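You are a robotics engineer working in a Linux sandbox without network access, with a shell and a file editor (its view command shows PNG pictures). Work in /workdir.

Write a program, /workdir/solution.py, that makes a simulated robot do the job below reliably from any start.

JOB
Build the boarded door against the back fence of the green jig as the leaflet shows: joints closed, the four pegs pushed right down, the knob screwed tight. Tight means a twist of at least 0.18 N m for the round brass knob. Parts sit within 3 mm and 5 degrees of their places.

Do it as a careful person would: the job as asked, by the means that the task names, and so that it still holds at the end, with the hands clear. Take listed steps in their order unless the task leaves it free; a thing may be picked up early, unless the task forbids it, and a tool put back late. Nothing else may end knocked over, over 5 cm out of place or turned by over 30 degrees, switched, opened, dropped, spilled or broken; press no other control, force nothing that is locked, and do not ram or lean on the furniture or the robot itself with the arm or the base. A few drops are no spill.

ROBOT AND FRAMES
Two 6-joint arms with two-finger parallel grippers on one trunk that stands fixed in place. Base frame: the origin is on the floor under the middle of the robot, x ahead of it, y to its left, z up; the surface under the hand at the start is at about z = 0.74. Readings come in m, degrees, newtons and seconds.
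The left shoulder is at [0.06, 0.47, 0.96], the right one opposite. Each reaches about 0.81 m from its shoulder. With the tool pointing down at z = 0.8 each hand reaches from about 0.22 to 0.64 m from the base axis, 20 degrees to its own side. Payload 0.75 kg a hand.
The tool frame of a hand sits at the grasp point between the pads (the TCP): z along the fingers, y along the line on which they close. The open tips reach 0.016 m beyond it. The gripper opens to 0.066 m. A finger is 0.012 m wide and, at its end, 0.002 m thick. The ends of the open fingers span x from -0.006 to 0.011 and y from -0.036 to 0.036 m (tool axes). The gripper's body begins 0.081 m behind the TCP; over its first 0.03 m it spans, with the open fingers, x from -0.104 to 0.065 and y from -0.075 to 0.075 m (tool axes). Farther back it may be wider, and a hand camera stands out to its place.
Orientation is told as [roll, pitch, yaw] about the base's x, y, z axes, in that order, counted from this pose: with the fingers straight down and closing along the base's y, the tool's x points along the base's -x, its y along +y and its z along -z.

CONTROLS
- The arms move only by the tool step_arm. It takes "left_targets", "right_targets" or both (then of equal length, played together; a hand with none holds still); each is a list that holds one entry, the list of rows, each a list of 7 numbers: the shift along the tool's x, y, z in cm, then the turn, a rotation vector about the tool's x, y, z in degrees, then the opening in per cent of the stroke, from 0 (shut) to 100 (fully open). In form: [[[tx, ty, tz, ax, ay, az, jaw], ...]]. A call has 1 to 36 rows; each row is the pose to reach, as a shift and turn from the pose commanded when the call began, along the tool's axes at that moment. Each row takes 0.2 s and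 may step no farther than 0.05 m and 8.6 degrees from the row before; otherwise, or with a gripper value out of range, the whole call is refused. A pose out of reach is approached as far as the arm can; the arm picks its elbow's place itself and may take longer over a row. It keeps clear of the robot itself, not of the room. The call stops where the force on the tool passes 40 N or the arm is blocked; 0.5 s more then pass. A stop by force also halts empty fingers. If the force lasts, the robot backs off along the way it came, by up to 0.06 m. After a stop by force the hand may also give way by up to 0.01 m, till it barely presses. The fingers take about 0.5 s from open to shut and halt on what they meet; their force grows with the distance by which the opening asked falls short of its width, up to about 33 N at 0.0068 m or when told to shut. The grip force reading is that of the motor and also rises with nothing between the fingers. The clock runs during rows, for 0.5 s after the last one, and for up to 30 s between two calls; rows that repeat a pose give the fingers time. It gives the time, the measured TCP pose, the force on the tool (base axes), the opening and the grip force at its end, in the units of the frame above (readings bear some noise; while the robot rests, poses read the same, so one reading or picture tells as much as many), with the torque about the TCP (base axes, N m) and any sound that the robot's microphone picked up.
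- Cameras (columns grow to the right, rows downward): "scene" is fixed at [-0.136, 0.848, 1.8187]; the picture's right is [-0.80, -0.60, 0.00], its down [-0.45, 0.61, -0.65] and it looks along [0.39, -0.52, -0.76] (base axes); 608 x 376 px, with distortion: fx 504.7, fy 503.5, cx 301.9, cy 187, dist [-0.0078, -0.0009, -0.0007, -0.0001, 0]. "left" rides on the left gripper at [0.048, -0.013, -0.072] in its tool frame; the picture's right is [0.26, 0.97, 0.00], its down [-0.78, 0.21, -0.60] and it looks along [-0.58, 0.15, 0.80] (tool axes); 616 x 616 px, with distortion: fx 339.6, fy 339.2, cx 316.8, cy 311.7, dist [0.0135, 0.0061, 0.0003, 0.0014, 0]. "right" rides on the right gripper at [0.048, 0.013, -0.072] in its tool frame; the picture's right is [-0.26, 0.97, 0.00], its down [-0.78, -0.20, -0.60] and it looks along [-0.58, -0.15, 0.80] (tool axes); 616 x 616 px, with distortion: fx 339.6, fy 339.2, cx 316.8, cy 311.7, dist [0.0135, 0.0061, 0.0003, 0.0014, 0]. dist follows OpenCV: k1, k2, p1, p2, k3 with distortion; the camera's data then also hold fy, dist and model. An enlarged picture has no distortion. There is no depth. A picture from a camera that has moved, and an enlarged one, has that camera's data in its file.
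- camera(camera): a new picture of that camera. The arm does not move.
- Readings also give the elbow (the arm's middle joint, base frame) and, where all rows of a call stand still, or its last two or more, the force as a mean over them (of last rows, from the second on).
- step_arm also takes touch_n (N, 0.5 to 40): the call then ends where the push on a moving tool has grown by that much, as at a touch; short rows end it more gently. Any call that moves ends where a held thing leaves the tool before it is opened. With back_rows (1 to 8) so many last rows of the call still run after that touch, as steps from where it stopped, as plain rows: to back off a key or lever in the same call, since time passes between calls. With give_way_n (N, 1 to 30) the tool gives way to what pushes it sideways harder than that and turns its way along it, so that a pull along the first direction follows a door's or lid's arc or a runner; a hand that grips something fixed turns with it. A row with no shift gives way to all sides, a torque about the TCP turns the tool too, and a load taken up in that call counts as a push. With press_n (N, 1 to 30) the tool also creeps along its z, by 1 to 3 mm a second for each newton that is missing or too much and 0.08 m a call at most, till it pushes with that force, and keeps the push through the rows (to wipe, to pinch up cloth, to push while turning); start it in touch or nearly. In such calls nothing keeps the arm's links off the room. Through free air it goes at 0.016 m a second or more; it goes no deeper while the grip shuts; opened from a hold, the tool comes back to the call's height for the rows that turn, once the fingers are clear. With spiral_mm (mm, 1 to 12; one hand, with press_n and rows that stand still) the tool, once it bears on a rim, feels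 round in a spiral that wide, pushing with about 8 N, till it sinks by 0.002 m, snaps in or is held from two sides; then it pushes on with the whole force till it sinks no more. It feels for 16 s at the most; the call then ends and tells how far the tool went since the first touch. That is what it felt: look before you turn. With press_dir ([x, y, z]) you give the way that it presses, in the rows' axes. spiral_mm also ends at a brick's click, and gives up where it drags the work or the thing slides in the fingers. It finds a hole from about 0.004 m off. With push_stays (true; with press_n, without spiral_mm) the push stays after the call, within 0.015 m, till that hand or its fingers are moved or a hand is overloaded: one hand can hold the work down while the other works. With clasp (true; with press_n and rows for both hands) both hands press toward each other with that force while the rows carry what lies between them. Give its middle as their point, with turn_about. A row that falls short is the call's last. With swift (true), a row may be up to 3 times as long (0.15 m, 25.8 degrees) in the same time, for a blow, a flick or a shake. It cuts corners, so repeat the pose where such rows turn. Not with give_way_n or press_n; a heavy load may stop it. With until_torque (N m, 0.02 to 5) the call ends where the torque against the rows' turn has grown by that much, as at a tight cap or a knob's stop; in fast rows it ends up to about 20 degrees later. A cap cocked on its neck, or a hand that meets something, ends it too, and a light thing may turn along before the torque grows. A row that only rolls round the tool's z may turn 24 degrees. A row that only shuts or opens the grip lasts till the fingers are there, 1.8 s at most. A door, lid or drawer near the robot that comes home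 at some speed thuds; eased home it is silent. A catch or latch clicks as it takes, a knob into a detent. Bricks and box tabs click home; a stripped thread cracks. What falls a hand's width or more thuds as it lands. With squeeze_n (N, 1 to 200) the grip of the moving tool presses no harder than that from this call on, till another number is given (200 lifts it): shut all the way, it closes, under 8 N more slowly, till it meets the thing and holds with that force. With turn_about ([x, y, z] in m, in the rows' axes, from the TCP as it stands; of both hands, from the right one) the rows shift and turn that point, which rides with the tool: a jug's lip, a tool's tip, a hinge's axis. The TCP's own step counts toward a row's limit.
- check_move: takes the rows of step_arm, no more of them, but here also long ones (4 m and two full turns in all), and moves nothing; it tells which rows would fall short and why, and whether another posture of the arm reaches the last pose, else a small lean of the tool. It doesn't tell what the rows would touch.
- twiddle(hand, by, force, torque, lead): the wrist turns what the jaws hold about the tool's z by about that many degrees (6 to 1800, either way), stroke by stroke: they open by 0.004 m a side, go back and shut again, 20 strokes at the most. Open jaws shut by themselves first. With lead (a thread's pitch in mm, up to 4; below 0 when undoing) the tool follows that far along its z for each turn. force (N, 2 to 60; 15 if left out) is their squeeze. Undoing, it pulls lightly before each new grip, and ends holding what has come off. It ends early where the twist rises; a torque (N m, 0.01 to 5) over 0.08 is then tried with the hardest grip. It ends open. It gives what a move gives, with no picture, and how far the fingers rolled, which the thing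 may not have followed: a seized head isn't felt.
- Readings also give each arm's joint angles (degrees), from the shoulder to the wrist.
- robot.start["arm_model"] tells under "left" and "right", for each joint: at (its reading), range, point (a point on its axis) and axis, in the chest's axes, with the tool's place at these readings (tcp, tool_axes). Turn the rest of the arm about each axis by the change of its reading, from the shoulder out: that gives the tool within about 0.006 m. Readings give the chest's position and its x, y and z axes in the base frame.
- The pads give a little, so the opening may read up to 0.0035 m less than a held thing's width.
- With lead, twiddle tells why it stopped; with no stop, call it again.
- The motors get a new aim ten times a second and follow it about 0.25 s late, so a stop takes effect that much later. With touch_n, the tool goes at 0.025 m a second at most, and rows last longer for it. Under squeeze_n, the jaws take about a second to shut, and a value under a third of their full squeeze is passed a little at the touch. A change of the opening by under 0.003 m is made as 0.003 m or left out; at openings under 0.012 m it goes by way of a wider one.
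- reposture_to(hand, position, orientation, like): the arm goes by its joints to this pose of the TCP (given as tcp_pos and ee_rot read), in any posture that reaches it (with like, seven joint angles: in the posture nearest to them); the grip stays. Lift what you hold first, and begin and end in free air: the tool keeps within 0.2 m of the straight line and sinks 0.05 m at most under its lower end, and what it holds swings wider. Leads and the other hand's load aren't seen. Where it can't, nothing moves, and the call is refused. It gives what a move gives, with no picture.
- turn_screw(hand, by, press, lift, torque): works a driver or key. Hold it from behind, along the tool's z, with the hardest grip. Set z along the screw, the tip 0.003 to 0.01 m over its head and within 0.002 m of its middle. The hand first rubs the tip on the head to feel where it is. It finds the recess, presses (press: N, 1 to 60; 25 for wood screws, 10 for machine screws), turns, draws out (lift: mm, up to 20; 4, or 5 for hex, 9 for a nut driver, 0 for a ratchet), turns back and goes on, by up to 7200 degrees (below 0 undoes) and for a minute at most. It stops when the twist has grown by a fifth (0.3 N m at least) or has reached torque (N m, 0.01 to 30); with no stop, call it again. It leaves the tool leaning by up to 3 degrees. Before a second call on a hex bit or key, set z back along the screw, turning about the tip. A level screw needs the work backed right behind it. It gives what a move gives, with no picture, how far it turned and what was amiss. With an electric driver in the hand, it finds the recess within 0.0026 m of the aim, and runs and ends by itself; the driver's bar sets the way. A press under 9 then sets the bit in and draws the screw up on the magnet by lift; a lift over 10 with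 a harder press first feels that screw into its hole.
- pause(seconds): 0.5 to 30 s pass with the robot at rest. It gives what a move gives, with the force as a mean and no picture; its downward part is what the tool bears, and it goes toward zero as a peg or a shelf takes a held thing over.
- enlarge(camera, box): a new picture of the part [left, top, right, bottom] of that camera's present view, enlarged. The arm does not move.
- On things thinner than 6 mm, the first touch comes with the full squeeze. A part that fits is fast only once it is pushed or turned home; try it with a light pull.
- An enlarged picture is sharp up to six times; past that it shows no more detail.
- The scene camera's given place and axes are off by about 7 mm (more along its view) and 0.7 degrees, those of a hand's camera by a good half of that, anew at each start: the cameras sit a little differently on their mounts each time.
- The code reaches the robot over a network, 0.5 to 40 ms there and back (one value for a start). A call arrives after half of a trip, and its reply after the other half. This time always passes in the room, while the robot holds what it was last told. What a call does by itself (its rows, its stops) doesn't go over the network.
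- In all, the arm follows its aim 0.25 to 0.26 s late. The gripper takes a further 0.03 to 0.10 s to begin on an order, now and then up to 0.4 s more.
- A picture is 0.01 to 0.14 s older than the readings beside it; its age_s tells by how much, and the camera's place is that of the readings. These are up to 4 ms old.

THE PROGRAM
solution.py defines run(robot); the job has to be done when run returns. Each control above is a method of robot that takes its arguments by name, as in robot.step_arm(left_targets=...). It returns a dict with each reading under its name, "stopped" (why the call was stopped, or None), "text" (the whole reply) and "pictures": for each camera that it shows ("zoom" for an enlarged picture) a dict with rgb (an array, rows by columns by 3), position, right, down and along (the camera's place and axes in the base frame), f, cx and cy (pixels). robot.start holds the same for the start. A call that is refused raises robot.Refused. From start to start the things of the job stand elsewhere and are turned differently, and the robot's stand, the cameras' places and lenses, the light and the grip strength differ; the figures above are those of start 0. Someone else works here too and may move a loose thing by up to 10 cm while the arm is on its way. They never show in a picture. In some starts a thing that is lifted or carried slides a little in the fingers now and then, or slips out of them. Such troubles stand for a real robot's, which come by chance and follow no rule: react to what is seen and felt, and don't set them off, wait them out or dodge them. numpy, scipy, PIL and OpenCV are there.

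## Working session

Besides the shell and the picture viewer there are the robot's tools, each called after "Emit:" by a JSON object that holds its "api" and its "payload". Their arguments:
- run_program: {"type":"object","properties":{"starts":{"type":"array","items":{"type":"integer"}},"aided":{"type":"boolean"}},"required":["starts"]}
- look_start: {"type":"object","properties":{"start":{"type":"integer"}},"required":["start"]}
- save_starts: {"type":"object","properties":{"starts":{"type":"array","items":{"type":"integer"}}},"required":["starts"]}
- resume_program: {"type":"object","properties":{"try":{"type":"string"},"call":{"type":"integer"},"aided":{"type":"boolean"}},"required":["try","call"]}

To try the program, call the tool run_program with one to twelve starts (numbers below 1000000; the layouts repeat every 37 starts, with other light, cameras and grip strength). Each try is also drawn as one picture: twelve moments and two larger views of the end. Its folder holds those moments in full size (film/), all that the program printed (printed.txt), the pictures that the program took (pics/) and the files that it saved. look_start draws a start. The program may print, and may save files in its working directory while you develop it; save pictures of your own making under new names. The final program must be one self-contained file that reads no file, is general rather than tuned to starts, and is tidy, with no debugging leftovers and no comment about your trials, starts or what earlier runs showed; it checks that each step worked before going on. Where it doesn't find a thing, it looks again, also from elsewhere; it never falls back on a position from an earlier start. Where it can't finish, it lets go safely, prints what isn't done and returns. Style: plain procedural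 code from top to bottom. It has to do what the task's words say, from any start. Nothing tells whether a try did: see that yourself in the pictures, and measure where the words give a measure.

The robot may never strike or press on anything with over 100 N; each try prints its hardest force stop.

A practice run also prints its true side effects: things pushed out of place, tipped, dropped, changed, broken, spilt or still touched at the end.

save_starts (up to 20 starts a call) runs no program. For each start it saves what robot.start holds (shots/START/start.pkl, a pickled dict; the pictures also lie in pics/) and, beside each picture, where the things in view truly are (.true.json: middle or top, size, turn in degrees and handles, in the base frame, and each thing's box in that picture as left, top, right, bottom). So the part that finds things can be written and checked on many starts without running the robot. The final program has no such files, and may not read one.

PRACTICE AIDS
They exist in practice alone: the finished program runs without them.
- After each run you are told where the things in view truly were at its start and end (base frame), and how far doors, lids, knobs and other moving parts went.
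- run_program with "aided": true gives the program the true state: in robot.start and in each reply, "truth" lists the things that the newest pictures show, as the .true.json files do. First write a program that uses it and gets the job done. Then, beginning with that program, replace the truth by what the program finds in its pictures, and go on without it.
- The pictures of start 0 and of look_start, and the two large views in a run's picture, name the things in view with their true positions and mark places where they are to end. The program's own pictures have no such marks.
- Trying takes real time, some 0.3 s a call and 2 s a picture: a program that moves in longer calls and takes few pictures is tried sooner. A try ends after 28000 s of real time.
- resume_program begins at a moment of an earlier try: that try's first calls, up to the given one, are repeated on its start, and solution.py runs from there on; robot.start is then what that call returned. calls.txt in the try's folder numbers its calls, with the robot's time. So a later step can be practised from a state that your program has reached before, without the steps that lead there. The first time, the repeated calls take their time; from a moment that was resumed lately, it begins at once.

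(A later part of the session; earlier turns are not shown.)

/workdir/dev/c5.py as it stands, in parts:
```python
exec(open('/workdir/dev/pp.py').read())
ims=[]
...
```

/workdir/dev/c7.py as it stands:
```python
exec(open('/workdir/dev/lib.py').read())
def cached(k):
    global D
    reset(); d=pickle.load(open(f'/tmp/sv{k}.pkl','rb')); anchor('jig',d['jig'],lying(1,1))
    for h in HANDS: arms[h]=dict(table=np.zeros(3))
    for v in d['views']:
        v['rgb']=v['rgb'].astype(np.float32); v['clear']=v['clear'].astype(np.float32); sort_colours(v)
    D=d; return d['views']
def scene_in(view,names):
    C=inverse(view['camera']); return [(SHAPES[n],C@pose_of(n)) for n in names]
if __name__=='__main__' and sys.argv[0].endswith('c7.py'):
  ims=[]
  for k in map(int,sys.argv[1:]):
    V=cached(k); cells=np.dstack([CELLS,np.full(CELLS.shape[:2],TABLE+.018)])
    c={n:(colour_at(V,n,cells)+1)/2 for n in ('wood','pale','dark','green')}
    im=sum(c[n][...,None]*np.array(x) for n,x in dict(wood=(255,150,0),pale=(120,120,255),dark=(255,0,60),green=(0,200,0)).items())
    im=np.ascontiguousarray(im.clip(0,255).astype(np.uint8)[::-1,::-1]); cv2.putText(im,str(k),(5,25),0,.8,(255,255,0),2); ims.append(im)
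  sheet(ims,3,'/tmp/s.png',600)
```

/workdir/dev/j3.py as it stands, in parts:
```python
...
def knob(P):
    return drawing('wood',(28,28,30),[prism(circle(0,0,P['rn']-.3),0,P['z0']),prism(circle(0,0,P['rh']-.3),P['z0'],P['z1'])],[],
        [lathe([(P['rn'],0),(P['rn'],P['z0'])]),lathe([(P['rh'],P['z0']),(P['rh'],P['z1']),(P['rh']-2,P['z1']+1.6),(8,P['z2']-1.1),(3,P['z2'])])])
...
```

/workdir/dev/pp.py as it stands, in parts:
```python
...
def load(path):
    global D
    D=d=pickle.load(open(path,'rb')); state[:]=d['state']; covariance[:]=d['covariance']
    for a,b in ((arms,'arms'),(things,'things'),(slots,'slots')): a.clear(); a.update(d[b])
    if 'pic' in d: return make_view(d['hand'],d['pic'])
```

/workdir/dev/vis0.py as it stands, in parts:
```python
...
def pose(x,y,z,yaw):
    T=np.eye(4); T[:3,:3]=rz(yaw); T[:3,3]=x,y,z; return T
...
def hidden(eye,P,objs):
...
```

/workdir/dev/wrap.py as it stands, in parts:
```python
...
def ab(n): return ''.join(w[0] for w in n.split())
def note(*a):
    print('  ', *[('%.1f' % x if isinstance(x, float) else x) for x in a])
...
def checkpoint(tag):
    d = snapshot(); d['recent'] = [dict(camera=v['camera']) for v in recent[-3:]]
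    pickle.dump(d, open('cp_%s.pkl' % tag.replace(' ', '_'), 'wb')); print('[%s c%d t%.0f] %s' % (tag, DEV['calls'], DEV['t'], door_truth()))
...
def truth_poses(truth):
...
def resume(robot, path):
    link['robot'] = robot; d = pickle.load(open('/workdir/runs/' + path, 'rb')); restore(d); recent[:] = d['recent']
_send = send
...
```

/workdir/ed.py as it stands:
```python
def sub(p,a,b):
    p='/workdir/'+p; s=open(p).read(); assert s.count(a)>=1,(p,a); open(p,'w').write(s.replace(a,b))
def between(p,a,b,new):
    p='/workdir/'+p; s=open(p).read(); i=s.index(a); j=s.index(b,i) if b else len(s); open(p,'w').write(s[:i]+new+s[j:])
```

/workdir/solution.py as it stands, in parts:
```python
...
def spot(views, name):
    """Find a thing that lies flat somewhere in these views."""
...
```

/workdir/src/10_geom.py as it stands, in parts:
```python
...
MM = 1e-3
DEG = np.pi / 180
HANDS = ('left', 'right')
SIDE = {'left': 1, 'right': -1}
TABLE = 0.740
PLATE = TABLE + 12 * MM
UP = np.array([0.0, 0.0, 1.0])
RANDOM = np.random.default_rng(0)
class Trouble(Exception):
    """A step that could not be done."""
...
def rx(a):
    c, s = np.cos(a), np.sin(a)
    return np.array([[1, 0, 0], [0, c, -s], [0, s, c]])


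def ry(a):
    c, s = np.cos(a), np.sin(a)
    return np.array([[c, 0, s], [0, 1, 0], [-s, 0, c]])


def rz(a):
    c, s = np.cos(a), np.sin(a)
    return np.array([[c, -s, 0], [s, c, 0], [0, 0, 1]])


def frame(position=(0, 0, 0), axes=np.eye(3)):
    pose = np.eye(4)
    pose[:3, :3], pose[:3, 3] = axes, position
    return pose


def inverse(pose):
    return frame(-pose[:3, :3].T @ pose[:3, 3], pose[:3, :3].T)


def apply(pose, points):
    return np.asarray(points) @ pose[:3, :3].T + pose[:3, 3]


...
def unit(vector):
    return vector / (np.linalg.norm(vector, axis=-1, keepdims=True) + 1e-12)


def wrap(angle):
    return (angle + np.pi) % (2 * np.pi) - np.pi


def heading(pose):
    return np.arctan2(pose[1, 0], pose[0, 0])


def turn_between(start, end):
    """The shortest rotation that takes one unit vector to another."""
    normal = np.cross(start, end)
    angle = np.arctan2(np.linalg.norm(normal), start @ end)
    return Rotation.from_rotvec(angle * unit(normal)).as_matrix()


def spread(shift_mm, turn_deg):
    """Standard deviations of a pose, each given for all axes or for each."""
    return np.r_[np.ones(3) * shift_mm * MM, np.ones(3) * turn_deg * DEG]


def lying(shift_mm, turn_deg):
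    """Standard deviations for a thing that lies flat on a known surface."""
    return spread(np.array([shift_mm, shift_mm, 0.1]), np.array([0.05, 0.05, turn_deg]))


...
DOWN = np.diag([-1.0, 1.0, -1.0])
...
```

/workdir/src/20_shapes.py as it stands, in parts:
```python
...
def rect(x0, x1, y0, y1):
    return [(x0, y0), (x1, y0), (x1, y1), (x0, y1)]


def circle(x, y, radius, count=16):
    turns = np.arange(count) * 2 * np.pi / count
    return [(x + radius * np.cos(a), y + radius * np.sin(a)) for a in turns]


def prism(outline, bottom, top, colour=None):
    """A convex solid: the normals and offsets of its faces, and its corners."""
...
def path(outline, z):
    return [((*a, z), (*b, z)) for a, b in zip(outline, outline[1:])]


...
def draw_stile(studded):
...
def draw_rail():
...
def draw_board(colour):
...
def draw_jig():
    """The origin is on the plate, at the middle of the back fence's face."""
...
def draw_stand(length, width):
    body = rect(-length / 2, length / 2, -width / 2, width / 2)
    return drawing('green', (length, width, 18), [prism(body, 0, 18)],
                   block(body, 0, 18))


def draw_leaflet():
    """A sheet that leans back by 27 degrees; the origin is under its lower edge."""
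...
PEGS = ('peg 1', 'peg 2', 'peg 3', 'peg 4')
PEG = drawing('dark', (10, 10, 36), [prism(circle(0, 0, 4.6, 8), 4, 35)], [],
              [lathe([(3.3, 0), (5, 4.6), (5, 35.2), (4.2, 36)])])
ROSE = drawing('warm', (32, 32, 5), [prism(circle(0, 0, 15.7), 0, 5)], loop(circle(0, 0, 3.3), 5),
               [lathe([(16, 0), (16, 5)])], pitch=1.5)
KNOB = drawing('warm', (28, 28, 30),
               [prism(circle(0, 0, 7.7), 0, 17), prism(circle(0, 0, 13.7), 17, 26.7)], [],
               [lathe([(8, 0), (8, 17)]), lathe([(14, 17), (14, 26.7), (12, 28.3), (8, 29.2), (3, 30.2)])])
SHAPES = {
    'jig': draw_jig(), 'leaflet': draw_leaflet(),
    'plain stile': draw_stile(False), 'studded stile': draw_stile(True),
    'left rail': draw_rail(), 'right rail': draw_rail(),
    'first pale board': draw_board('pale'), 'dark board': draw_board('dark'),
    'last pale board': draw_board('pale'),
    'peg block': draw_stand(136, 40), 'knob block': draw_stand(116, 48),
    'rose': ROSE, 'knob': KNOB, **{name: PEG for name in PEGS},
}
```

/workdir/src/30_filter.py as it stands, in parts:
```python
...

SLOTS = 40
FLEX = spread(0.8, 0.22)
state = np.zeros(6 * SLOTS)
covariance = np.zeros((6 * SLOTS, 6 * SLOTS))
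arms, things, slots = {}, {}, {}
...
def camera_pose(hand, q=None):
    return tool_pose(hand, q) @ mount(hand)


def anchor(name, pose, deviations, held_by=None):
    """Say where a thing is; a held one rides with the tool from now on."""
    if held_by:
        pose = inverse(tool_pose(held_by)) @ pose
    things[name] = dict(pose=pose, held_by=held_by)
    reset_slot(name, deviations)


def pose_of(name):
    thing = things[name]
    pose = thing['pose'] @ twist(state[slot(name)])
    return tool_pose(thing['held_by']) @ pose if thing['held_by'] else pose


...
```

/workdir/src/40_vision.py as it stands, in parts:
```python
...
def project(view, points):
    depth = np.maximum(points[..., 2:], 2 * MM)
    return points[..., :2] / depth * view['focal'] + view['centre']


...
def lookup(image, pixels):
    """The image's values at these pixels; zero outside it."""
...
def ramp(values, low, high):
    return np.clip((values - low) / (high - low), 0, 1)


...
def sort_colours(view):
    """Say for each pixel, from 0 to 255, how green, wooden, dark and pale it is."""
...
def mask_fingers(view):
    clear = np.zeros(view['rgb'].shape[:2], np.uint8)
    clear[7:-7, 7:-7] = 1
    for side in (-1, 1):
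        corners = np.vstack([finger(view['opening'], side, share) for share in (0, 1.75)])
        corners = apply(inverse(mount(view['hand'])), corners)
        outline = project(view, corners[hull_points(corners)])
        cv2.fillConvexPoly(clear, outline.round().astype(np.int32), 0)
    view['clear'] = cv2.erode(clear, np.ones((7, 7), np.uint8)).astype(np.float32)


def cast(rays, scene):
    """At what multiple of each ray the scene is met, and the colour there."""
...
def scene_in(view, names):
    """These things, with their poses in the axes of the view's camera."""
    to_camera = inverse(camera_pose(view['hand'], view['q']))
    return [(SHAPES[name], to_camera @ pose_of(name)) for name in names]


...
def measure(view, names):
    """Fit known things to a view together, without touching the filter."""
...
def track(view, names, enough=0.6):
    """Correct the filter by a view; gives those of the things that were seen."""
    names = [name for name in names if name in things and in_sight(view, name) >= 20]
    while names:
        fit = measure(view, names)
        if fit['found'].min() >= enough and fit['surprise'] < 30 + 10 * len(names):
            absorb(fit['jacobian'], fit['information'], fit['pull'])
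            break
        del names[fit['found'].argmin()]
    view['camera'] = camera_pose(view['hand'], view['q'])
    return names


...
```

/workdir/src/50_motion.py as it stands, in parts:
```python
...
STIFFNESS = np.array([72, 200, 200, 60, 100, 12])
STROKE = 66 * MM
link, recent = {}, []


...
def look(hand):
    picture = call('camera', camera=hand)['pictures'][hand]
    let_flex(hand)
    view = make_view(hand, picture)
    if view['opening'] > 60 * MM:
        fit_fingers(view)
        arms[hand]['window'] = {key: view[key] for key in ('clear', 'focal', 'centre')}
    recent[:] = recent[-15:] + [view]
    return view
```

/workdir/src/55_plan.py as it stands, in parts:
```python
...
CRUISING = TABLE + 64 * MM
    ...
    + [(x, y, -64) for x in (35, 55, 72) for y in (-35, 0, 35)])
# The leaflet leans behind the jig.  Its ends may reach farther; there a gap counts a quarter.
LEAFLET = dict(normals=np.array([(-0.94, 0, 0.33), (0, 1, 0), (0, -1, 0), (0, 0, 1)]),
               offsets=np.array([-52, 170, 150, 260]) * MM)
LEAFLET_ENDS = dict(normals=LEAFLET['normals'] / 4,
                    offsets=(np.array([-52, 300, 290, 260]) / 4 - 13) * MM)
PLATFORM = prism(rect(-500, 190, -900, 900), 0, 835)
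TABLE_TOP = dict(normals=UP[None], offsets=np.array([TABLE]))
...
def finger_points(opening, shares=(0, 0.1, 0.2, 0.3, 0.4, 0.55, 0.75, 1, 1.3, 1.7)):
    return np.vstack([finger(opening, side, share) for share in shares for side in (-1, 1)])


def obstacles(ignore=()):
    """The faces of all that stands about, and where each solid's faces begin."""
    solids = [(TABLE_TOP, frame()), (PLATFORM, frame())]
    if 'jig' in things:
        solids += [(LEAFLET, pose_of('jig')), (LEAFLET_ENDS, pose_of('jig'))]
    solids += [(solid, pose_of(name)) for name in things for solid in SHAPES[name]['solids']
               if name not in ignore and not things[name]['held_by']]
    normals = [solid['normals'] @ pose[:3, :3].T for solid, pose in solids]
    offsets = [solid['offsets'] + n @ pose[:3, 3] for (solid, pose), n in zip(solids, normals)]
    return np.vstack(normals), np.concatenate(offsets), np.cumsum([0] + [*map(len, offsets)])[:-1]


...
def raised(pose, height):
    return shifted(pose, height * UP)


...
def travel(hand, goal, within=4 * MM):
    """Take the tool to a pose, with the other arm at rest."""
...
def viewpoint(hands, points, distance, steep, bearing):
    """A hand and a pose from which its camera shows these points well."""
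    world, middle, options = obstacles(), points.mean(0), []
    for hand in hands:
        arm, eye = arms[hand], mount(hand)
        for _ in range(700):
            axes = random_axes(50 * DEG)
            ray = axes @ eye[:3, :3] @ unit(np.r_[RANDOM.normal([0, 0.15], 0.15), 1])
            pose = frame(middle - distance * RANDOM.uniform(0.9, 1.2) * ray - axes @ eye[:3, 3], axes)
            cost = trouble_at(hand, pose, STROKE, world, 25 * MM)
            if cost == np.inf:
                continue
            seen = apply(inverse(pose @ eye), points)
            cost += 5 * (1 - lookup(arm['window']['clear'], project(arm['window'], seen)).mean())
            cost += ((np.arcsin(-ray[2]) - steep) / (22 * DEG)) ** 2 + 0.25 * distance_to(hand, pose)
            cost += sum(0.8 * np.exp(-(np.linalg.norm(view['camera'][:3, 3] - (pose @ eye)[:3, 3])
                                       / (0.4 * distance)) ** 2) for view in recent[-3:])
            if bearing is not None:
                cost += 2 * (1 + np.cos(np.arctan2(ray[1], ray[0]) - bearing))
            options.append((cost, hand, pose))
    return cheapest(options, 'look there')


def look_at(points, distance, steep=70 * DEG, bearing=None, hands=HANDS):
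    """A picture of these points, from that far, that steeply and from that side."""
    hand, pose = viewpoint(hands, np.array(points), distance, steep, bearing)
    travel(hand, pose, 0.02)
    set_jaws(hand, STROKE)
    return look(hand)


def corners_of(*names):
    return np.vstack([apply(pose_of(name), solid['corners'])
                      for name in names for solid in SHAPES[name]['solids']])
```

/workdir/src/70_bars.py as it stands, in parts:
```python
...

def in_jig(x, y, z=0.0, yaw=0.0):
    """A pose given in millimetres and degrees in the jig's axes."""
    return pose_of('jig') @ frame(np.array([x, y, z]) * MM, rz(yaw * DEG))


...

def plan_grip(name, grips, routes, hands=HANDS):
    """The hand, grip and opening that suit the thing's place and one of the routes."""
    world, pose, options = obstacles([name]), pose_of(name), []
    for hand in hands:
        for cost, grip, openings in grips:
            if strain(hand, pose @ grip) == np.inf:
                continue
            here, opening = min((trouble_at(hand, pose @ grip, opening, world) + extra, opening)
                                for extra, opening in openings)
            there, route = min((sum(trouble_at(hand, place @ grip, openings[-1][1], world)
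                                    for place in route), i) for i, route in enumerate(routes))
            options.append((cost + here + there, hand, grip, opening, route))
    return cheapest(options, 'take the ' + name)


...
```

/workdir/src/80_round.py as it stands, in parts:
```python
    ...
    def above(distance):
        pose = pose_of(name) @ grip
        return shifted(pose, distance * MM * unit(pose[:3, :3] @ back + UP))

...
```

View /tmp/s.png

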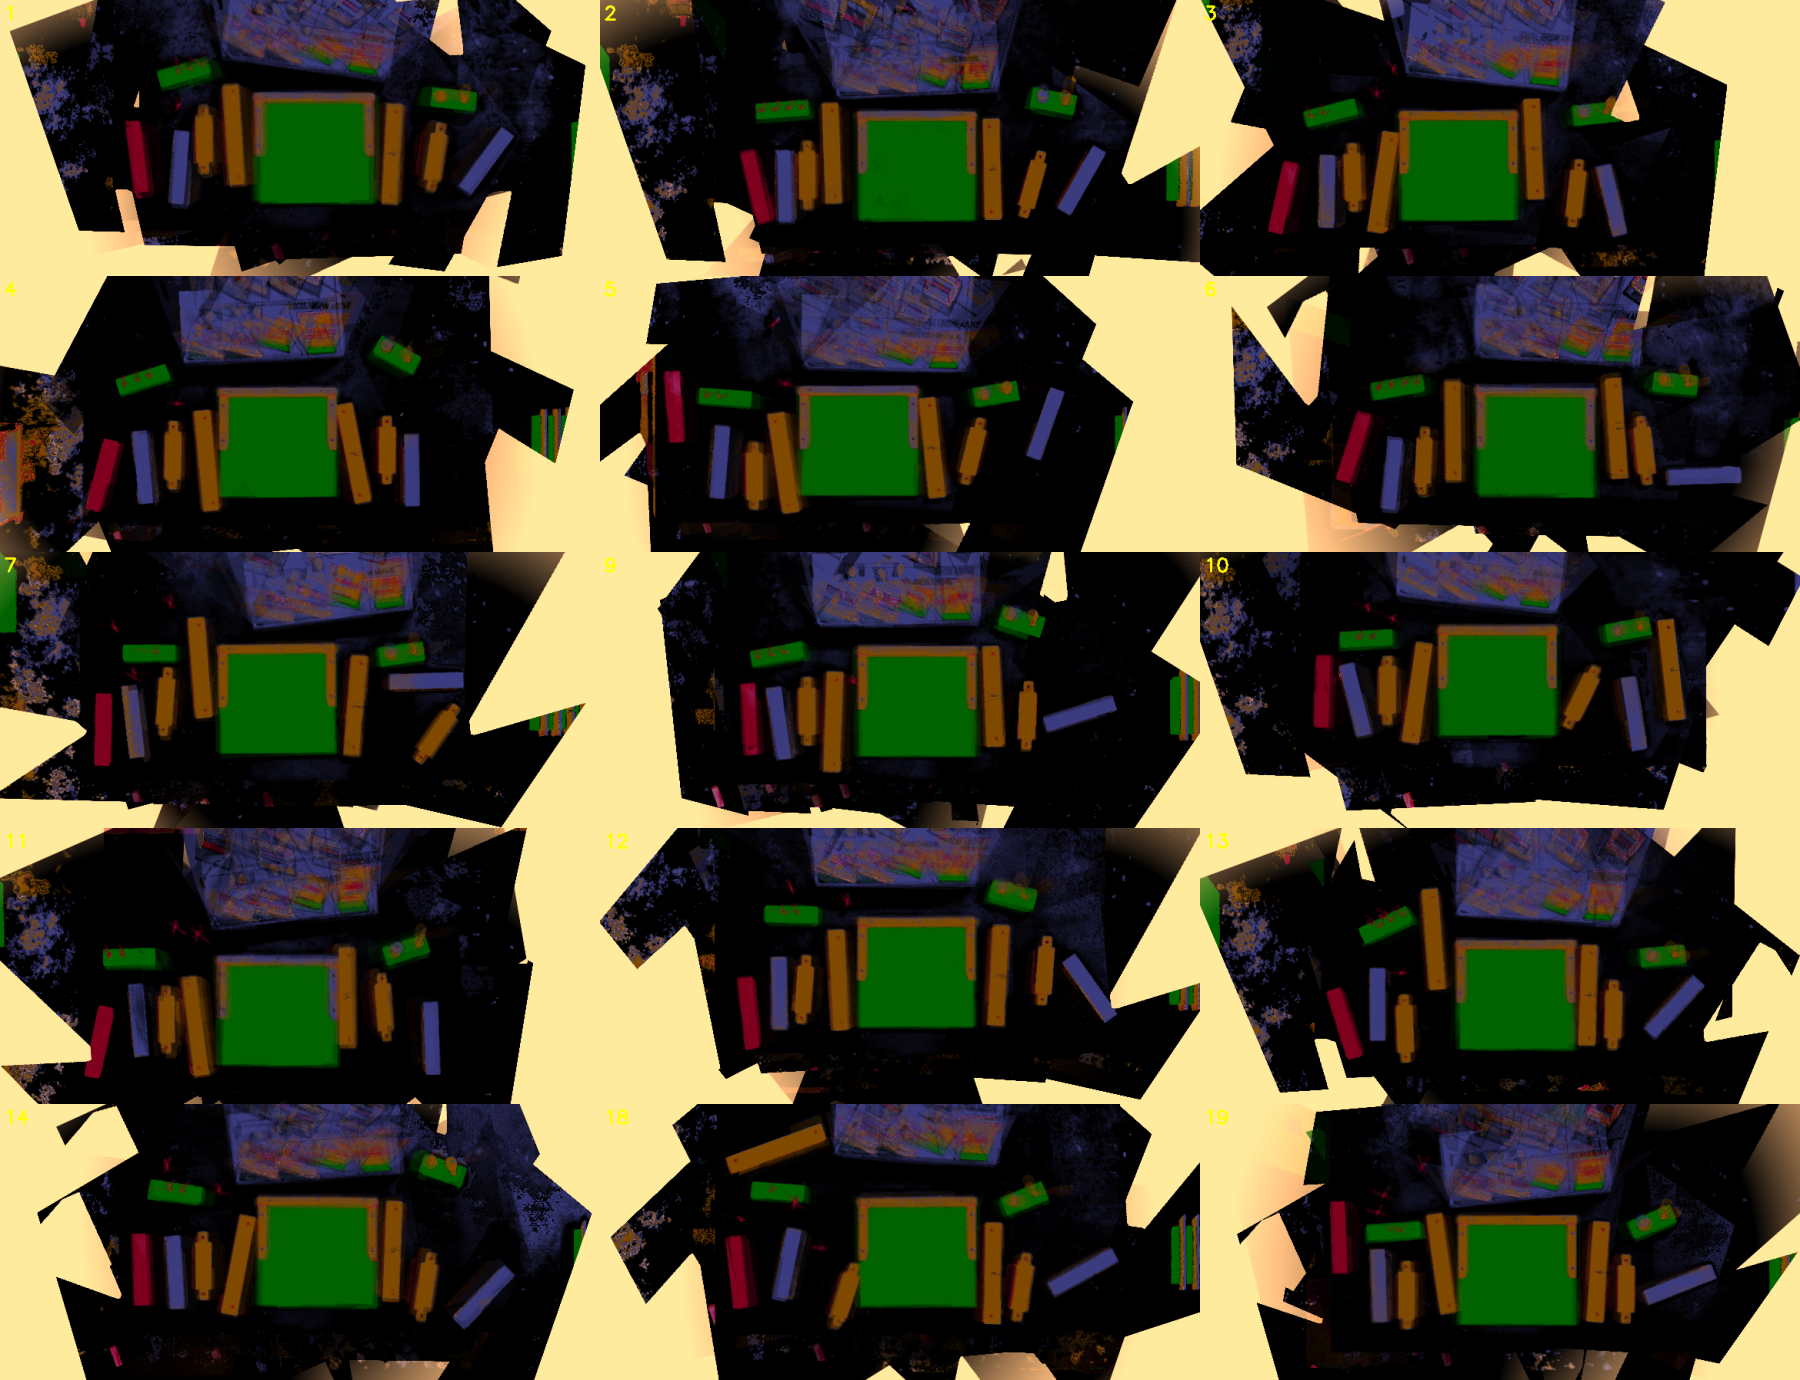

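```bash
cd /workdir; export OMP_NUM_THREADS=1; cat > src/60_search.py <<'E'
# ------------------------------------------------------------ finding things
# Glances at the table are drawn into charts, seen from above.  A chart suggests
# where a thing is, and a close look at its edges confirms that.

CELL = 2 * MM
CORNER = np.array([0.14, -0.76])
CELLS = CORNER + CELL * np.dstack(np.mgrid[:360, :780])
DOT = dict(size=np.zeros(3), solids=[prism(circle(0, 0, 2.5), 0, 1)])


def in_jig(x, y, z=0.0, yaw=0.0):
    """A pose given in millimetres and degrees in the jig's axes."""
    return pose_of('jig') @ frame(np.array([x, y, z]) * MM, rz(yaw * DEG))


def jig_place(name, point=(0, 0, 0)):
    """Where a point of a thing is, in millimetres in the jig's axes."""
    return apply(inverse(pose_of('jig')) @ pose_of(name), np.array(point) * MM) / MM


def sight_of(glance, points):
    """The pixels of these points in a glance, and how well it shows each."""
    seen = apply(inverse(glance['camera']), points)
    pixels, distance = project(glance, seen), np.linalg.norm(seen, axis=-1)
    steep = (glance['camera'][2, 3] - points[..., 2]) / distance
    return pixels, (lookup(glance['clear'], pixels) * ramp(steep, 0.3, 0.8)
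                    * (seen[..., 2] > 0.03) * 0.33 / distance)


def colour_at(colour, points):
    """From -1 to 1: do the glances show that colour at these points?  0 if unseen."""
    total = weight = 0
    for glance in glances:
        pixels, share = sight_of(glance, points)
        total = total + share * (lookup(glance[colour], pixels) / 127.5 - 1)
        weight = weight + share
    return total / np.maximum(weight, 0.4)


def sweep(middle, reach):
    """Look over the table around a point until it has been seen from two sides."""
    spots = np.array([in_jig(x, y, 0)[:3, 3] for x in range(-290, 200, 40) for y in range(-570, 520, 40)
                      if x < 60 or abs(y) > 200])
    spots = spots[np.linalg.norm(spots[:, :2] - middle[:2], axis=1) < reach]
    wanted = np.full(len(spots), 1.1) - sum(sight_of(glance, spots)[1] for glance in glances)
    for _ in range(16):
        if (wanted > 0.5).sum() <= 0.02 * len(spots):
            break
        near = np.linalg.norm(spots[:, None] - spots, axis=2) < 0.17
        left_first = 1 + 0.8 * spots[:, 1]
        patch = near[np.argmax(near @ wanted.clip(0, 1) * left_first)] & (wanted > 0)
        view = look_at(spots[patch], 0.33)
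        track(view, ['jig'])
        wanted -= np.maximum(sight_of(glances[-1], spots)[1], 0.3 * patch)


def paint(image, solid, pose, origin, value):
    corners = (apply(pose, solid['corners'])[:, :2] - origin) / CELL
    cv2.fillConvexPoly(image, (16 * corners[:, ::-1]).round().astype(np.int32), value, shift=4)


def grown(image, cells):
    return cv2.dilate(image, cv2.getStructuringElement(cv2.MORPH_ELLIPSE, (2 * cells + 1,) * 2))


def relief(colour):
    """For each cell, the height of what is known there, and whether it could pass for that colour."""
    heights, alike = np.full(CELLS.shape[:2], TABLE, np.float32), np.zeros(CELLS.shape[:2], np.uint8)
    for name in sorted(things, key=lambda name: pose_of(name)[2, 3]):
        for solid in SHAPES[name]['solids'] if not things[name]['held_by'] else []:
            own = solid['colour'] or SHAPES[name]['colour']
            top = apply(pose_of(name), solid['corners'])[:, 2].max() if name != 'leaflet' else TABLE
            paint(heights, solid, pose_of(name), CORNER, float(top))
            if own in (colour, 'fence', 'warm') or (colour == 'warm' and own != 'green'):
                paint(alike, solid, pose_of(name), CORNER, 1)
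    return heights, grown(alike, 2)


def chart(colour, rise):
    """Where that colour is, so high over the ground, apart from the known things."""
    heights, alike = relief(colour)
    picture = np.where(alike, -0.6, colour_at(colour, np.dstack([CELLS, heights + rise])))
    if 'jig' in things:
        x, y = (CELLS - pose_of('jig')[:2, 3]).transpose(2, 0, 1)
        picture[(x < -0.34) | (y < -0.64) | (y > 0.56)] = -1
    return picture.astype(np.float32)


def best_places(picture, shape, yaws, count):
    """The merits, places and yaws at which a shape's footprint fits a chart best."""
    half = int(np.linalg.norm(shape['size'][:2]) / CELL) + 8
    merits, turns, places = np.full(picture.shape, -9.0), np.zeros(picture.shape), []
    for yaw in yaws:
        inside = np.zeros((2 * half + 1,) * 2, np.float32)
        for solid in shape['solids']:
            paint(inside, solid, frame(axes=rz(yaw)), -half * CELL, 1)
        rim = grown(inside, 7) - grown(inside, 2)
        merit = cv2.filter2D(picture, -1, inside / inside.sum() - 0.6 * rim / rim.sum())
        turns[merit > merits] = yaw
        merits = np.maximum(merits, merit)
    for _ in range(count):
        cell = np.unravel_index(merits.argmax(), merits.shape)
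        places.append((merits[cell], *CELLS[cell], turns[cell]))
        merits[np.linalg.norm(CELLS - CELLS[cell], axis=2) < 15 * MM + 0.2 * shape['size'][0]] = -9
    return places


def ground_at(points):
    return lookup(relief('')[0], (points[:, 1::-1] - CORNER[::-1]) / CELL).clip(TABLE)


def flat_guesses(name):
    """Likely poses of a thing that lies flat."""
    shape = SHAPES[name]
    places = best_places(chart(shape['colour'], shape['size'][2]), shape, np.arange(0, 180, 3) * DEG, 3)
    return [frame([x, y, ground_at(np.array([[x, y]]))[0]], rz(yaw))
            for merit, x, y, yaw in places if merit > 0.4]


def upright_or_fallen(name, spot):
    """The merit and pose at which the glances best show a peg or the knob near a spot."""
    width, _, length = SHAPES[name]['size']
    count = 5000
    tilt = np.where(RANDOM.random(count) < 0.25, 0, RANDOM.uniform(25, 110, count).clip(0, 90)) * DEG
    bearing = RANDOM.uniform(0, 2 * np.pi, count)
    axes = np.c_[np.sin(tilt) * np.cos(bearing), np.sin(tilt) * np.sin(bearing), np.cos(tilt)]
    feet = spot[:2] + RANDOM.normal(0, 0.25 * width, (count, 2))
    feet -= axes[:, :2] * RANDOM.uniform(0, length, (count, 1))
    ground = ground_at(feet)
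    sunk = np.abs(ground - TABLE - 18 * MM) < MM if name in PEGS else np.zeros(count, bool)
    sunk &= tilt == 0
    feet = np.c_[feet, ground + width / 2 * np.sin(tilt) - 12 * MM * sunk]
    shares = np.array([0.12, 0.26, 0.4, 0.54, 0.68, 0.8, 0.92, 1.25, -0.25])
    seen = colour_at(SHAPES[name]['colour'], feet[:, None] + length * shares[:, None] * axes[:, None])
    seen[sunk, :2] = seen[sunk, 2:4]
    merit = seen[:, :-2].mean(1) - 0.1 * seen[:, -2:].sum(1) + 0.1 * (tilt == 0)
    best = np.argsort(-merit)[:8]
    best = best[axes[best] @ axes[best[0]] > 0.95]
    return merit[best[0]], frame(feet[best].mean(0), turn_between(UP, unit(axes[best].mean(0))))


def small_guesses(name):
    """Likely poses of a peg or the knob."""
    width, _, length = SHAPES[name]['size']
    spots = [place[1:3] for rise in (0.7 * length, 0.35 * length, 0.5 * width)
             for place in best_places(chart(SHAPES[name]['colour'], rise), DOT, [0], 3)]
    guesses = sorted((upright_or_fallen(name, np.array(spot)) for spot in spots), key=lambda g: -g[0])
    return [pose for merit, pose in guesses[:3] if merit > 0.2]


def guesses_for(name):
    on_posts = [pose_of('knob block') @ frame([x * MM, 0, 26 * MM]) for x in (-30, 30)
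                if name in ('rose', 'knob') and 'knob block' in things]
    taken = [pose_of(other)[:3, 3] for other in ('rose', 'knob') if other in things]
    free = [pose for pose in on_posts if all(np.linalg.norm(pose[:3, 3] - at) > 0.02 for at in taken)]
    return free + (small_guesses(name) if name in (*PEGS, 'knob') else flat_guesses(name))


def shade(view, name, points):
    """How light points of a thing are, given in millimetres; nan where they are hidden."""
    seen = apply(scene_in(view, [name])[0][1], np.reshape(points, (-1, 3)) * MM)
    pixels = project(view, seen)
    shown = (lookup(view['clear'], pixels) > 0.9) & (cast(seen, scene_in(view, things))[0] > 1)
    light = np.log(lookup(view['rgb'], pixels).clip(0).mean(1) + 3)
    return np.where(shown, light, np.nan).reshape(np.shape(points)[:-1])


def typical(values):
    return np.nanmedian(values) if np.isfinite(values).mean() > 0.3 else 0.0


def side_evidence(view, name):
    """Above zero where the view shows the holes or the groove on the side they are drawn on."""
    if 'stile' in name:
        mirrored, holes = shade(view, name, [[(x + dx, y, 20) for x in (-110, 110) for dx in (-2, 0, 2)]
                                             for y in (-6, 6)])
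        return typical(mirrored - holes)
    side = np.sign(inverse(scene_in(view, [name])[0][1])[1, 3])
    top, lip, groove = shade(view, name, [[(x, 20 * side, z) for x in range(-50, 51, 5)]
                                          for z in (17.5, 15, 11.8)])
    return side * (typical(lip - groove) - 0.045) if np.isfinite(top + groove).mean() > 0.3 else 0.0


def turn_round(name, turn, doubt):
    anchor(name, pose_of(name) @ turn, doubt)


def find_side(name, view):
    """Turn the drawing of a stile or a rail the way the part itself lies."""
    evidence = side_evidence(view, name) if 'stile' in name else 0.0
    for count, side in enumerate((1, -1, 1, -1)):
        if abs(evidence) > 0.15 or (count == 2 and abs(evidence) > 0.05):
            break
        face = apply(pose_of(name), [(x * MM, 20 * side * MM, 15 * MM) for x in (-60, 0, 60)])
        view = (look_at(face, 0.17, 35 * DEG, heading(pose_of(name)) + side * np.pi / 2)
                if 'rail' in name else look_at(corners_of(name), 0.22))
        if track(view, [name]):
            evidence += side_evidence(view, name)
    note('side', name, evidence * 100, count)
    if evidence < 0:
        turn_round(name, frame(axes=rz(np.pi)), lying(1.5, 1))


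def find_point(name):
    """Turn the drawing of a fallen peg or knob end for end if that fits it better."""
    swap, doubt, evidence = frame(SHAPES[name]['size'] * UP, rx(np.pi)), spread(1.5, 2), 0.0
    for _ in range(3):
        view = look_at(corners_of(name), 0.13, 60 * DEG)
        for sign in (1, -1):
            evidence += sign * measure(view, [name])['found'][0]
            turn_round(name, swap, doubt)
        if abs(evidence) > 0.2:
            break
    note('point', name, evidence * 100)
    if evidence < 0:
        turn_round(name, swap, doubt)


def confirm_flat(name, guess):
    """Look closely at a guess: is the thing there, flat or propped up on something?"""
    anchor(name, guess, lying(5, 2.5))
    for _ in range(2):
        view = look_at(corners_of(name), 0.12 + 0.4 * SHAPES[name]['size'][0], 65 * DEG)
        track(view, [other for other in things if other != name])
        if track(view, [name], 0.7):
            break
    else:
        anchor(name, raised(guess, 6 * MM), spread(7, np.array([8, 5, 4])))
        if not track(view, [name], 0.7) or not track(look_at(corners_of(name), 0.2), [name], 0.7):
            return False
    if 'stile' in name or 'rail' in name:
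        find_side(name, view)
    return True


def confirm_small(name, guess):
    """Look at a guess from several sides: do two of the views show the thing there?"""
    hits = 0
    for _ in range(4):
        anchor(name, guess, lying(4, 0)) if not hits else None
        middle = apply(pose_of(name), SHAPES[name]['size'] * UP / 2)
        view = look_at(middle + 20 * MM * np.r_[np.eye(3), -np.eye(3)], 0.15, 55 * DEG)
        track(view, [other for other in things if other != name])
        if name in PEGS and not hits:
            del things[name]
            guess = upright_or_fallen(name, middle)[1]
        if not hits:
            anchor(name, guess, lying(3, 0) if guess[2, 2] > 0.99 else spread(3, np.array([8, 8, 0])))
        hits += len(track(view, [name], 0.7))
        if hits == 2:
            if guess[2, 2] < 0.99:
                find_point(name)
            return True
    return False


def find(name):
    """Find a thing: in the latest glances, else near where it last was, else anywhere."""
    lost = name in things
    middle = pose_of(name if lost else 'jig')[:3, 3]
    for reach in (0.2, 0.35, 2) if lost else (0, 2, 2):
        things.pop(name, None)
        if reach:
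            glances.clear()
            sweep(middle, reach)
        for guess in guesses_for(name):
            if (confirm_small if name in (*PEGS, 'rose', 'knob') else confirm_flat)(name, guess):
                return
            del things[name]
    raise Trouble('the %s cannot be found' % name)


E
cat > src/65_survey.py <<'E'
def find_jig():
    plate = dict(SHAPES['jig'], solids=[prism(rect(-265, 0, -140, 140), 0, 1)])
    for hand in HANDS:
        for x, y, z in ((0.38, 0.12, 1.0), (0.34, 0.2, 1.08), (0.4, 0.05, 1.05)):
            travel(hand, frame([x, y * SIDE[hand], z], rz(-15 * DEG * SIDE[hand]) @ ry(20 * DEG) @ DOWN), 0.02)
            view = look(hand)
            if hand == 'left' or 'jig' not in things:
                _, x, y, _ = best_places(chart('green', PLATE - TABLE), plate, [0], 1)[0]
                anchor('jig', frame([x, y, PLATE]), lying(25, 2))
                if not track(view, ['jig'], 0.65):
                    del things['jig']
                    continue
            elif not track(view, ['jig'], 0.65):
                continue
            for steep in (55, 75):
                track(look_at(corners_of('jig'), 0.3, steep * DEG, hands=[hand]), ['jig'])
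            break
    if 'jig' not in things:
        raise Trouble('the jig cannot be found')


def find_leaflet():
    """Find the leaflet behind the jig, to keep clear of it."""
    foot = dict(size=np.array([0.05, 0.21]), solids=[prism(rect(0, 50, -210, 210), 0, 1)])
    picture = chart('warm', 12 * MM)
    picture[CELLS[..., 0] < pose_of('jig')[0, 3] + 25 * MM] = -1
    picture[CELLS[..., 0] > pose_of('jig')[0, 3] + 220 * MM] = 0
    _, x, y, yaw = best_places(picture, foot, np.arange(-14, 15) * DEG, 1)[0]
    anchor('leaflet', frame([x, y, TABLE], rz(yaw)), lying(10, 2))


def swap_names(one, other):
    poses = pose_of(one), pose_of(other)
    anchor(one, poses[1], lying(2, 1))
    anchor(other, poses[0], lying(2, 1))


def survey():
    """Find the jig and all that stands about it."""
    find_jig()
    sweep(pose_of('jig')[:3, 3], 2)
    find_leaflet()
    for name in SHAPES:
        if name not in things:
            find(name)
    stud = [colour_at('wood', apply(pose_of(name), np.outer([26, 29, 32], UP) * MM)).mean()
            for name in ('plain stile', 'studded stile')]
    note('stud', np.array(stud) * 100)
    if stud[0] < stud[1]:
        swap_names('plain stile', 'studded stile')
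    for one, other in (('left rail', 'right rail'), ('first pale board', 'last pale board')):
        if jig_place(one)[1] < jig_place(other)[1]:
            swap_names(one, other)


E
python3 - <<'E'
import sys; sys.path.insert(0,'/workdir')
from ed import *
between('src/70_bars.py','def in_jig','def plan_grip','')
sub('src/50_motion.py',"link, recent = {}, []","link, glances = {}, []")
sub('src/50_motion.py',"    recent[:] = recent[-15:] + [view]\n","    glances[:] = glances[-59:] + [{key: view[key] for key in GLANCE}]\n")
sub('src/50_motion.py',"STROKE = 66 * MM\n","STROKE = 66 * MM\nGLANCE = ('camera', 'focal', 'centre', 'clear', 'green', 'dark', 'wood', 'pale', 'warm')\n")
sub('src/40_vision.py',"view['camera'] = camera_pose(view['hand'], view['q'])\n    return names","view['camera'][:] = camera_pose(view['hand'], view['q'])\n    return names")
sub('src/40_vision.py',"np.ones((7, 7), np.uint8)).astype(np.float32)","np.ones((7, 7), np.uint8))")
sub('src/55_plan.py',"for view in recent[-3:]","for view in glances[-3:]")
between('src/55_plan.py',"# The leaflet leans behind","PLATFORM","# Until the leaflet is found, the hands keep out of this room behind the jig.\nLEAFLET_ROOM = dict(normals=np.array([(-0.891, 0, 0.454), (0, 1, 0), (0, -1, 0), UP]),\n                    offsets=np.array([-35, 360, 360, 260]) * MM)\n")
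sub('src/55_plan.py',"""    if 'jig' in things:
        solids += [(LEAFLET, pose_of('jig')), (LEAFLET_ENDS, pose_of('jig'))]""","""    if 'jig' in things and 'leaflet' not in things:
        solids.append((LEAFLET_ROOM, pose_of('jig')))""")
sub('src/55_plan.py',"            seen = apply(inverse(pose @ eye), points)\n","            cost += 0.3 * max(0, CRUISING - apply(pose, finger_points(STROKE, [0]))[:, 2].min()) / MM\n            seen = apply(inverse(pose @ eye), points)\n")
sub('src/30_filter.py',"SLOTS = 40","SLOTS = 8 + len(SHAPES)")
between('src/20_shapes.py',"SHAPES = {",None,"""SHAPES = {
    'jig': draw_jig(), 'leaflet': draw_leaflet(),
    'plain stile': draw_stile(False), 'studded stile': draw_stile(True),
    'left rail': draw_rail(), 'right rail': draw_rail(), 'dark board': draw_board('dark'),
    'first pale board': draw_board('pale'), 'last pale board': draw_board('pale'),
    'peg block': draw_stand(136, 40), 'knob block': draw_stand(116, 48),
    'knob': KNOB, 'rose': ROSE, **{name: PEG for name in PEGS},
}


""")
sub('dev/wrap.py',"for v in recent[-3:]","for v in glances[-3:]")
sub('dev/wrap.py',"recent[:] = d['recent']","glances[:] = d['recent']")
sub('dev/pp.py',"state[:]=d['state']; covariance[:]=d['covariance']","n=len(state); state[:]=d['state'][:n]; covariance[:]=d['covariance'][:n,:n]")
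sub('dev/pp.py',"    if 'pic' in d:","    for h in HANDS: arms[h].setdefault('table',np.zeros(3))\n    if 'pic' in d:")
sub('dev/c7.py',"v['clear']=v['clear'].astype(np.float32); sort_colours(v)","sort_colours(v)")
sub('dev/c7.py',"    D=d; return","    glances[:]=d['views']; D=d; return")
E
cat > dev/c8.py <<'E'
exec(open('/workdir/dev/c7.py').read())
_bp=best_places
def best_places(*a):
    r=_bp(*a); BP[:]=[x[0] for x in r]; return r
BP=[]
for k in map(int,sys.argv[1:]):
    cached(k); TR=D['truth']; TP=truth_poses(TR); t=time.time(); out=[]
    find_leaflet(); L=[x for x in TR if x['name']=='leaflet'][0]; T=frame(L['centre'],rz((L['yaw']+90)*DEG))@frame([-.0965,0,0]); P=pose_of('leaflet')
    out.append('L(%.0f,%.0f,%.0f)'%(*(P-T)[:2,3]/MM,(heading(P)-heading(T))/DEG))
    for n in list(SHAPES)[2:11]:
        G=flat_guesses(n)
        if not G: out.append(f'{ab(n)} MISSING'); continue
        T=G[0]; m=min((m for m in TP if SHAPES[m]['size'][0]==SHAPES[n]['size'][0]),key=lambda m:np.linalg.norm(TP[m][:2,3]-T[:2,3])); anchor(n,T,lying(1,1))
        out.append('%s %.1f(%.0f,%.0f)'%(ab(n),BP[0],np.linalg.norm(TP[m][:3,3]-T[:3,3])/MM,wrap(2*(heading(T)-heading(TP[m])))/2/DEG))
    print(k,' '.join(out),'%.0fs'%(time.time()-t)); out=[]
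    for n in PEGS:
        G=small_guesses(n)
        if not G: out.append('MISSING'); continue
        T=G[0]; anchor(n,T,lying(1,1)); c=apply(T,[0,0,.018]); m=min((x for x in TR if x['name']=='walnut peg'),key=lambda x:np.linalg.norm(c-x['centre']))
        out.append('(%.0f,%.0f) e%.0f tilt %.0f/%d'%(*c[:2]*1e3,np.linalg.norm(c-m['centre'])/MM,np.arccos(min(1,T[2,2]))/DEG,m['tilt']))
    print('    ',' '.join(out),'%.0fs'%(time.time()-t),flush=True)
E
(timeout 550 python3 dev/c8.py 0 1 2 3 4 5 6 7 8 9 > /tmp/a.txt 2>&1 &  timeout 550 python3 dev/c8.py 10 11 12 13 14 15 16 17 18 19 > /tmp/b.txt 2>&1; wait); cat /tmp/a.txt /tmp/b.txt
```

```text
0 L(68,7,-5) ps 1.4(2,0) ss 1.4(5,1) lr 1.4(1,1) rr 1.2(4,1) db 1.4(5,-1) fpb 1.4(1,0) lpb 1.2(2,-1) pb 1.1(10,2) kb 1.0(11,2) 10s
     (361,517) e277 tilt 90/0 (362,522) e276 tilt 87/0 (361,513) e277 tilt 90/0 (364,527) e276 tilt 90/0 15s
1 L(43,-29,-4) ps 1.3(11,0) ss 1.3(4,0) lr 1.3(10,-1) rr 1.3(5,0) db 1.3(10,3) fpb 1.4(4,0) lpb 1.4(8,2) pb 1.1(13,-2) kb 0.8(5,0) 10s
     (543,453) e133 tilt 84/0 (544,455) e135 tilt 90/0 (531,466) e150 tilt 77/0 (540,450) e131 tilt 86/0 15s
2 L(50,4,-9) ps 1.4(0,-1) ss 1.4(3,1) lr 1.4(1,0) rr 1.2(3,0) db 1.4(3,2) fpb 1.4(1,-1) lpb 1.4(1,-1) pb 1.1(1,-1) kb 0.9(5,-1) 10s
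     (573,342) e4 tilt 0/0 (289,393) e279 tilt 90/0 (290,395) e279 tilt 86/0 (289,396) e280 tilt 87/0 15s
3 L(64,-7,6) ps 1.4(3,1) ss 1.4(1,0) lr 1.3(4,1) rr 1.2(0,1) db 1.4(3,1) fpb 1.3(3,1) lpb 1.2(2,1) pb 1.3(1,0) kb 0.8(3,0) 10s
     (680,295) e4 tilt 0/0 (616,339) e4 tilt 0/0 (563,476) e4 tilt 0/0 (555,508) e4 tilt 0/0 15s
4 L(70,4,-2) ps 1.4(1,1) ss 1.4(1,1) lr 1.4(1,0) rr 1.3(1,1) db 1.4(4,0) fpb 1.4(2,1) lpb 1.4(4,-1) pb 1.3(2,0) kb 0.9(4,0) 10s
     (588,444) e4 tilt 0/0 (597,411) e3 tilt 0/0 (250,568) e337 tilt 80/0 (246,566) e341 tilt 80/0 15s
5 L(49,3,-6) ps 1.3(5,0) ss 1.3(4,1) lr 1.3(5,-1) rr 1.2(6,0) db 1.4(6,0) fpb 1.4(5,1) lpb 1.4(6,-1) pb 1.3(5,1) kb 0.9(2,-1) 10s
     (579,317) e6 tilt 0/0 (736,345) e5 tilt 0/0 (623,675) e174 tilt 30/0 (624,675) e175 tilt 34/0 15s
6 L(68,11,2) ps 1.3(1,-1) ss 1.3(5,0) lr 1.3(2,-0) rr 1.3(5,1) db 1.4(5,0) fpb 1.4(4,0) lpb 1.3(1,1) pb 1.2(5,0) kb 0.9(4,0) 11s
     (563,336) e8 tilt 0/0 (570,301) e9 tilt 0/0 (577,268) e10 tilt 0/0 (579,235) e8 tilt 0/0 16s
7 L(76,18,-7) ps 1.4(3,2) ss 1.4(7,-1) lr 1.3(4,2) rr 1.3(11,-1) db 1.5(1,1) fpb 1.3(8,-1) lpb 1.1(1,0) pb 1.4(4,0) kb 0.9(8,1) 10s
     (726,356) e3 tilt 0/0 (659,498) e4 tilt 0/0 (310,542) e253 tilt 90/0 (308,537) e253 tilt 90/0 15s
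8 L(62,7,-9) ps 1.4(3,-2) ss 1.4(3,0) lr 1.4(2,-0) rr 1.3(3,-1) db 1.2(4,0) fpb 1.4(4,1) lpb 1.4(5,1) pb 1.2(4,-2) kb 0.9(2,2) 10s
     (584,445) e3 tilt 0/0 (579,411) e3 tilt 0/0 (502,557) e140 tilt 34/0 (504,559) e139 tilt 0/0 15s
9 L(74,4,-1) ps 1.4(6,1) ss 1.4(6,-1) lr 1.5(6,-1) rr 1.2(6,0) db 1.3(8,1) fpb 1.4(5,1) lpb 1.4(7,1) pb 1.2(11,2) kb 0.9(16,9) 10s
     (523,141) e5 tilt 0/0 (590,354) e8 tilt 0/0 (587,388) e5 tilt 0/0 (598,320) e6 tilt 0/0 15s
10 L(-2,-0,0) ps 1.4(1,0) ss 1.4(2,-1) lr 1.3(2,-1) rr 1.3(4,0) db 1.4(3,-1) fpb 1.4(1,1) lpb 1.4(0,0) pb 1.3(3,0) kb 0.8(2,-1) 10s
     (713,361) e2 tilt 0/0 (685,298) e3 tilt 0/0 (634,385) e3 tilt 0/0 (635,350) e2 tilt 0/0 15s
11 L(50,-5,-6) ps 1.2(4,-1) ss 1.1(9,-1) lr 1.2(3,1) rr 1.1(10,0) db 1.4(7,0) fpb 1.4(2,0) lpb 1.0(10,2) pb 1.3(8,2) kb 0.8(2,-1) 10s
     (525,516) e14 tilt 0/0 (527,481) e15 tilt 0/0 (599,343) e13 tilt 0/0 (582,285) e14 tilt 0/0 15s
12 L(62,2,0) ps 1.4(9,0) ss 1.4(7,0) lr 1.4(10,-1) rr 1.4(5,-2) db 1.4(10,0) fpb 1.4(11,1) lpb 1.4(7,-1) pb 1.3(3,2) kb 0.9(5,9) 10s
     (702,302) e9 tilt 0/0 (669,156) e8 tilt 0/0 (697,299) e9 tilt 0/0 (288,418) e356 tilt 69/0 15s
13 L(-2,2,0) ps 1.4(1,-1) ss 1.3(5,-2) lr 1.4(1,2) rr 1.3(4,-2) db 1.4(2,1) fpb 1.5(5,0) lpb 1.4(2,1) pb 1.2(8,-1) kb 0.8(3,-2) 10s
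     (273,428) e262 tilt 90/0 (271,423) e261 tilt 90/0 (267,427) e267 tilt 90/0 (266,422) e264 tilt 90/0 15s
14 L(62,23,-13) ps 1.3(1,-1) ss 1.3(7,-1) lr 1.3(1,0) rr 1.3(6,-1) db 1.4(2,1) fpb 1.4(1,0) lpb 1.4(9,2) pb 1.3(5,2) kb 0.9(12,0) 10s
     (695,364) e2 tilt 0/0 (633,229) e1 tilt 0/0 (702,366) e7 tilt 0/0 (629,325) e3 tilt 0/0 15s
15 L(-4,-2,-1) ps 1.4(3,-2) ss 1.4(2,0) lr 1.3(3,0) rr 1.3(4,0) db 1.4(3,1) fpb 1.4(4,0) lpb 1.3(6,-1) pb 1.3(4,-2) kb 1.0(10,-2) 10s
     (668,341) e4 tilt 0/0 (563,417) e3 tilt 31/42 (564,417) e2 tilt 38/42 (562,416) e3 tilt 33/42 15s
16 L(48,4,-7) ps 1.4(2,0) ss 1.4(8,-1) lr 1.3(7,-1) rr 1.3(6,1) db 1.4(7,1) fpb 1.5(6,-1) lpb 1.4(6,0) pb 1.4(9,1) kb 0.8(12,9) 10s
     (639,441) e5 tilt 0/0 (649,407) e5 tilt 0/0 (659,372) e7 tilt 0/0 (696,346) e7 tilt 0/0 15s
17 L(51,11,-5) ps 1.4(1,0) ss 1.3(4,-1) lr 1.4(2,-0) rr 1.3(2,3) db 1.4(5,-1) fpb 1.5(2,-1) lpb 1.5(3,-1) pb 1.2(7,1) kb 1.0(8,1) 10s
     (584,364) e1 tilt 0/0 (510,484) e144 tilt 89/0 (509,484) e144 tilt 89/0 (512,482) e141 tilt 90/0 15s
18 L(15,282,18) ps 1.4(3,1) ss 0.7(369,-20) lr 1.4(1,0) rr MISSING db 1.3(5,0) fpb 1.4(2,2) lpb 1.3(5,0) pb 1.4(7,2) kb 0.9(4,-1) 10s
     (602,292) e6 tilt 39/37 (602,292) e5 tilt 37/37 (602,291) e6 tilt 34/37 (601,292) e6 tilt 35/37 15s
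19 L(47,12,-6) ps 1.4(1,1) ss 1.4(2,1) lr 1.4(1,0) rr 1.3(2,0) db 1.4(1,2) fpb 1.4(1,0) lpb 1.2(0,2) pb 1.4(2,-1) kb 0.9(3,-2) 10s
     (529,277) e0 tilt 0/0 (576,338) e3 tilt 0/0 (609,441) e111 tilt 88/0 (608,440) e110 tilt 86/0 15s
```

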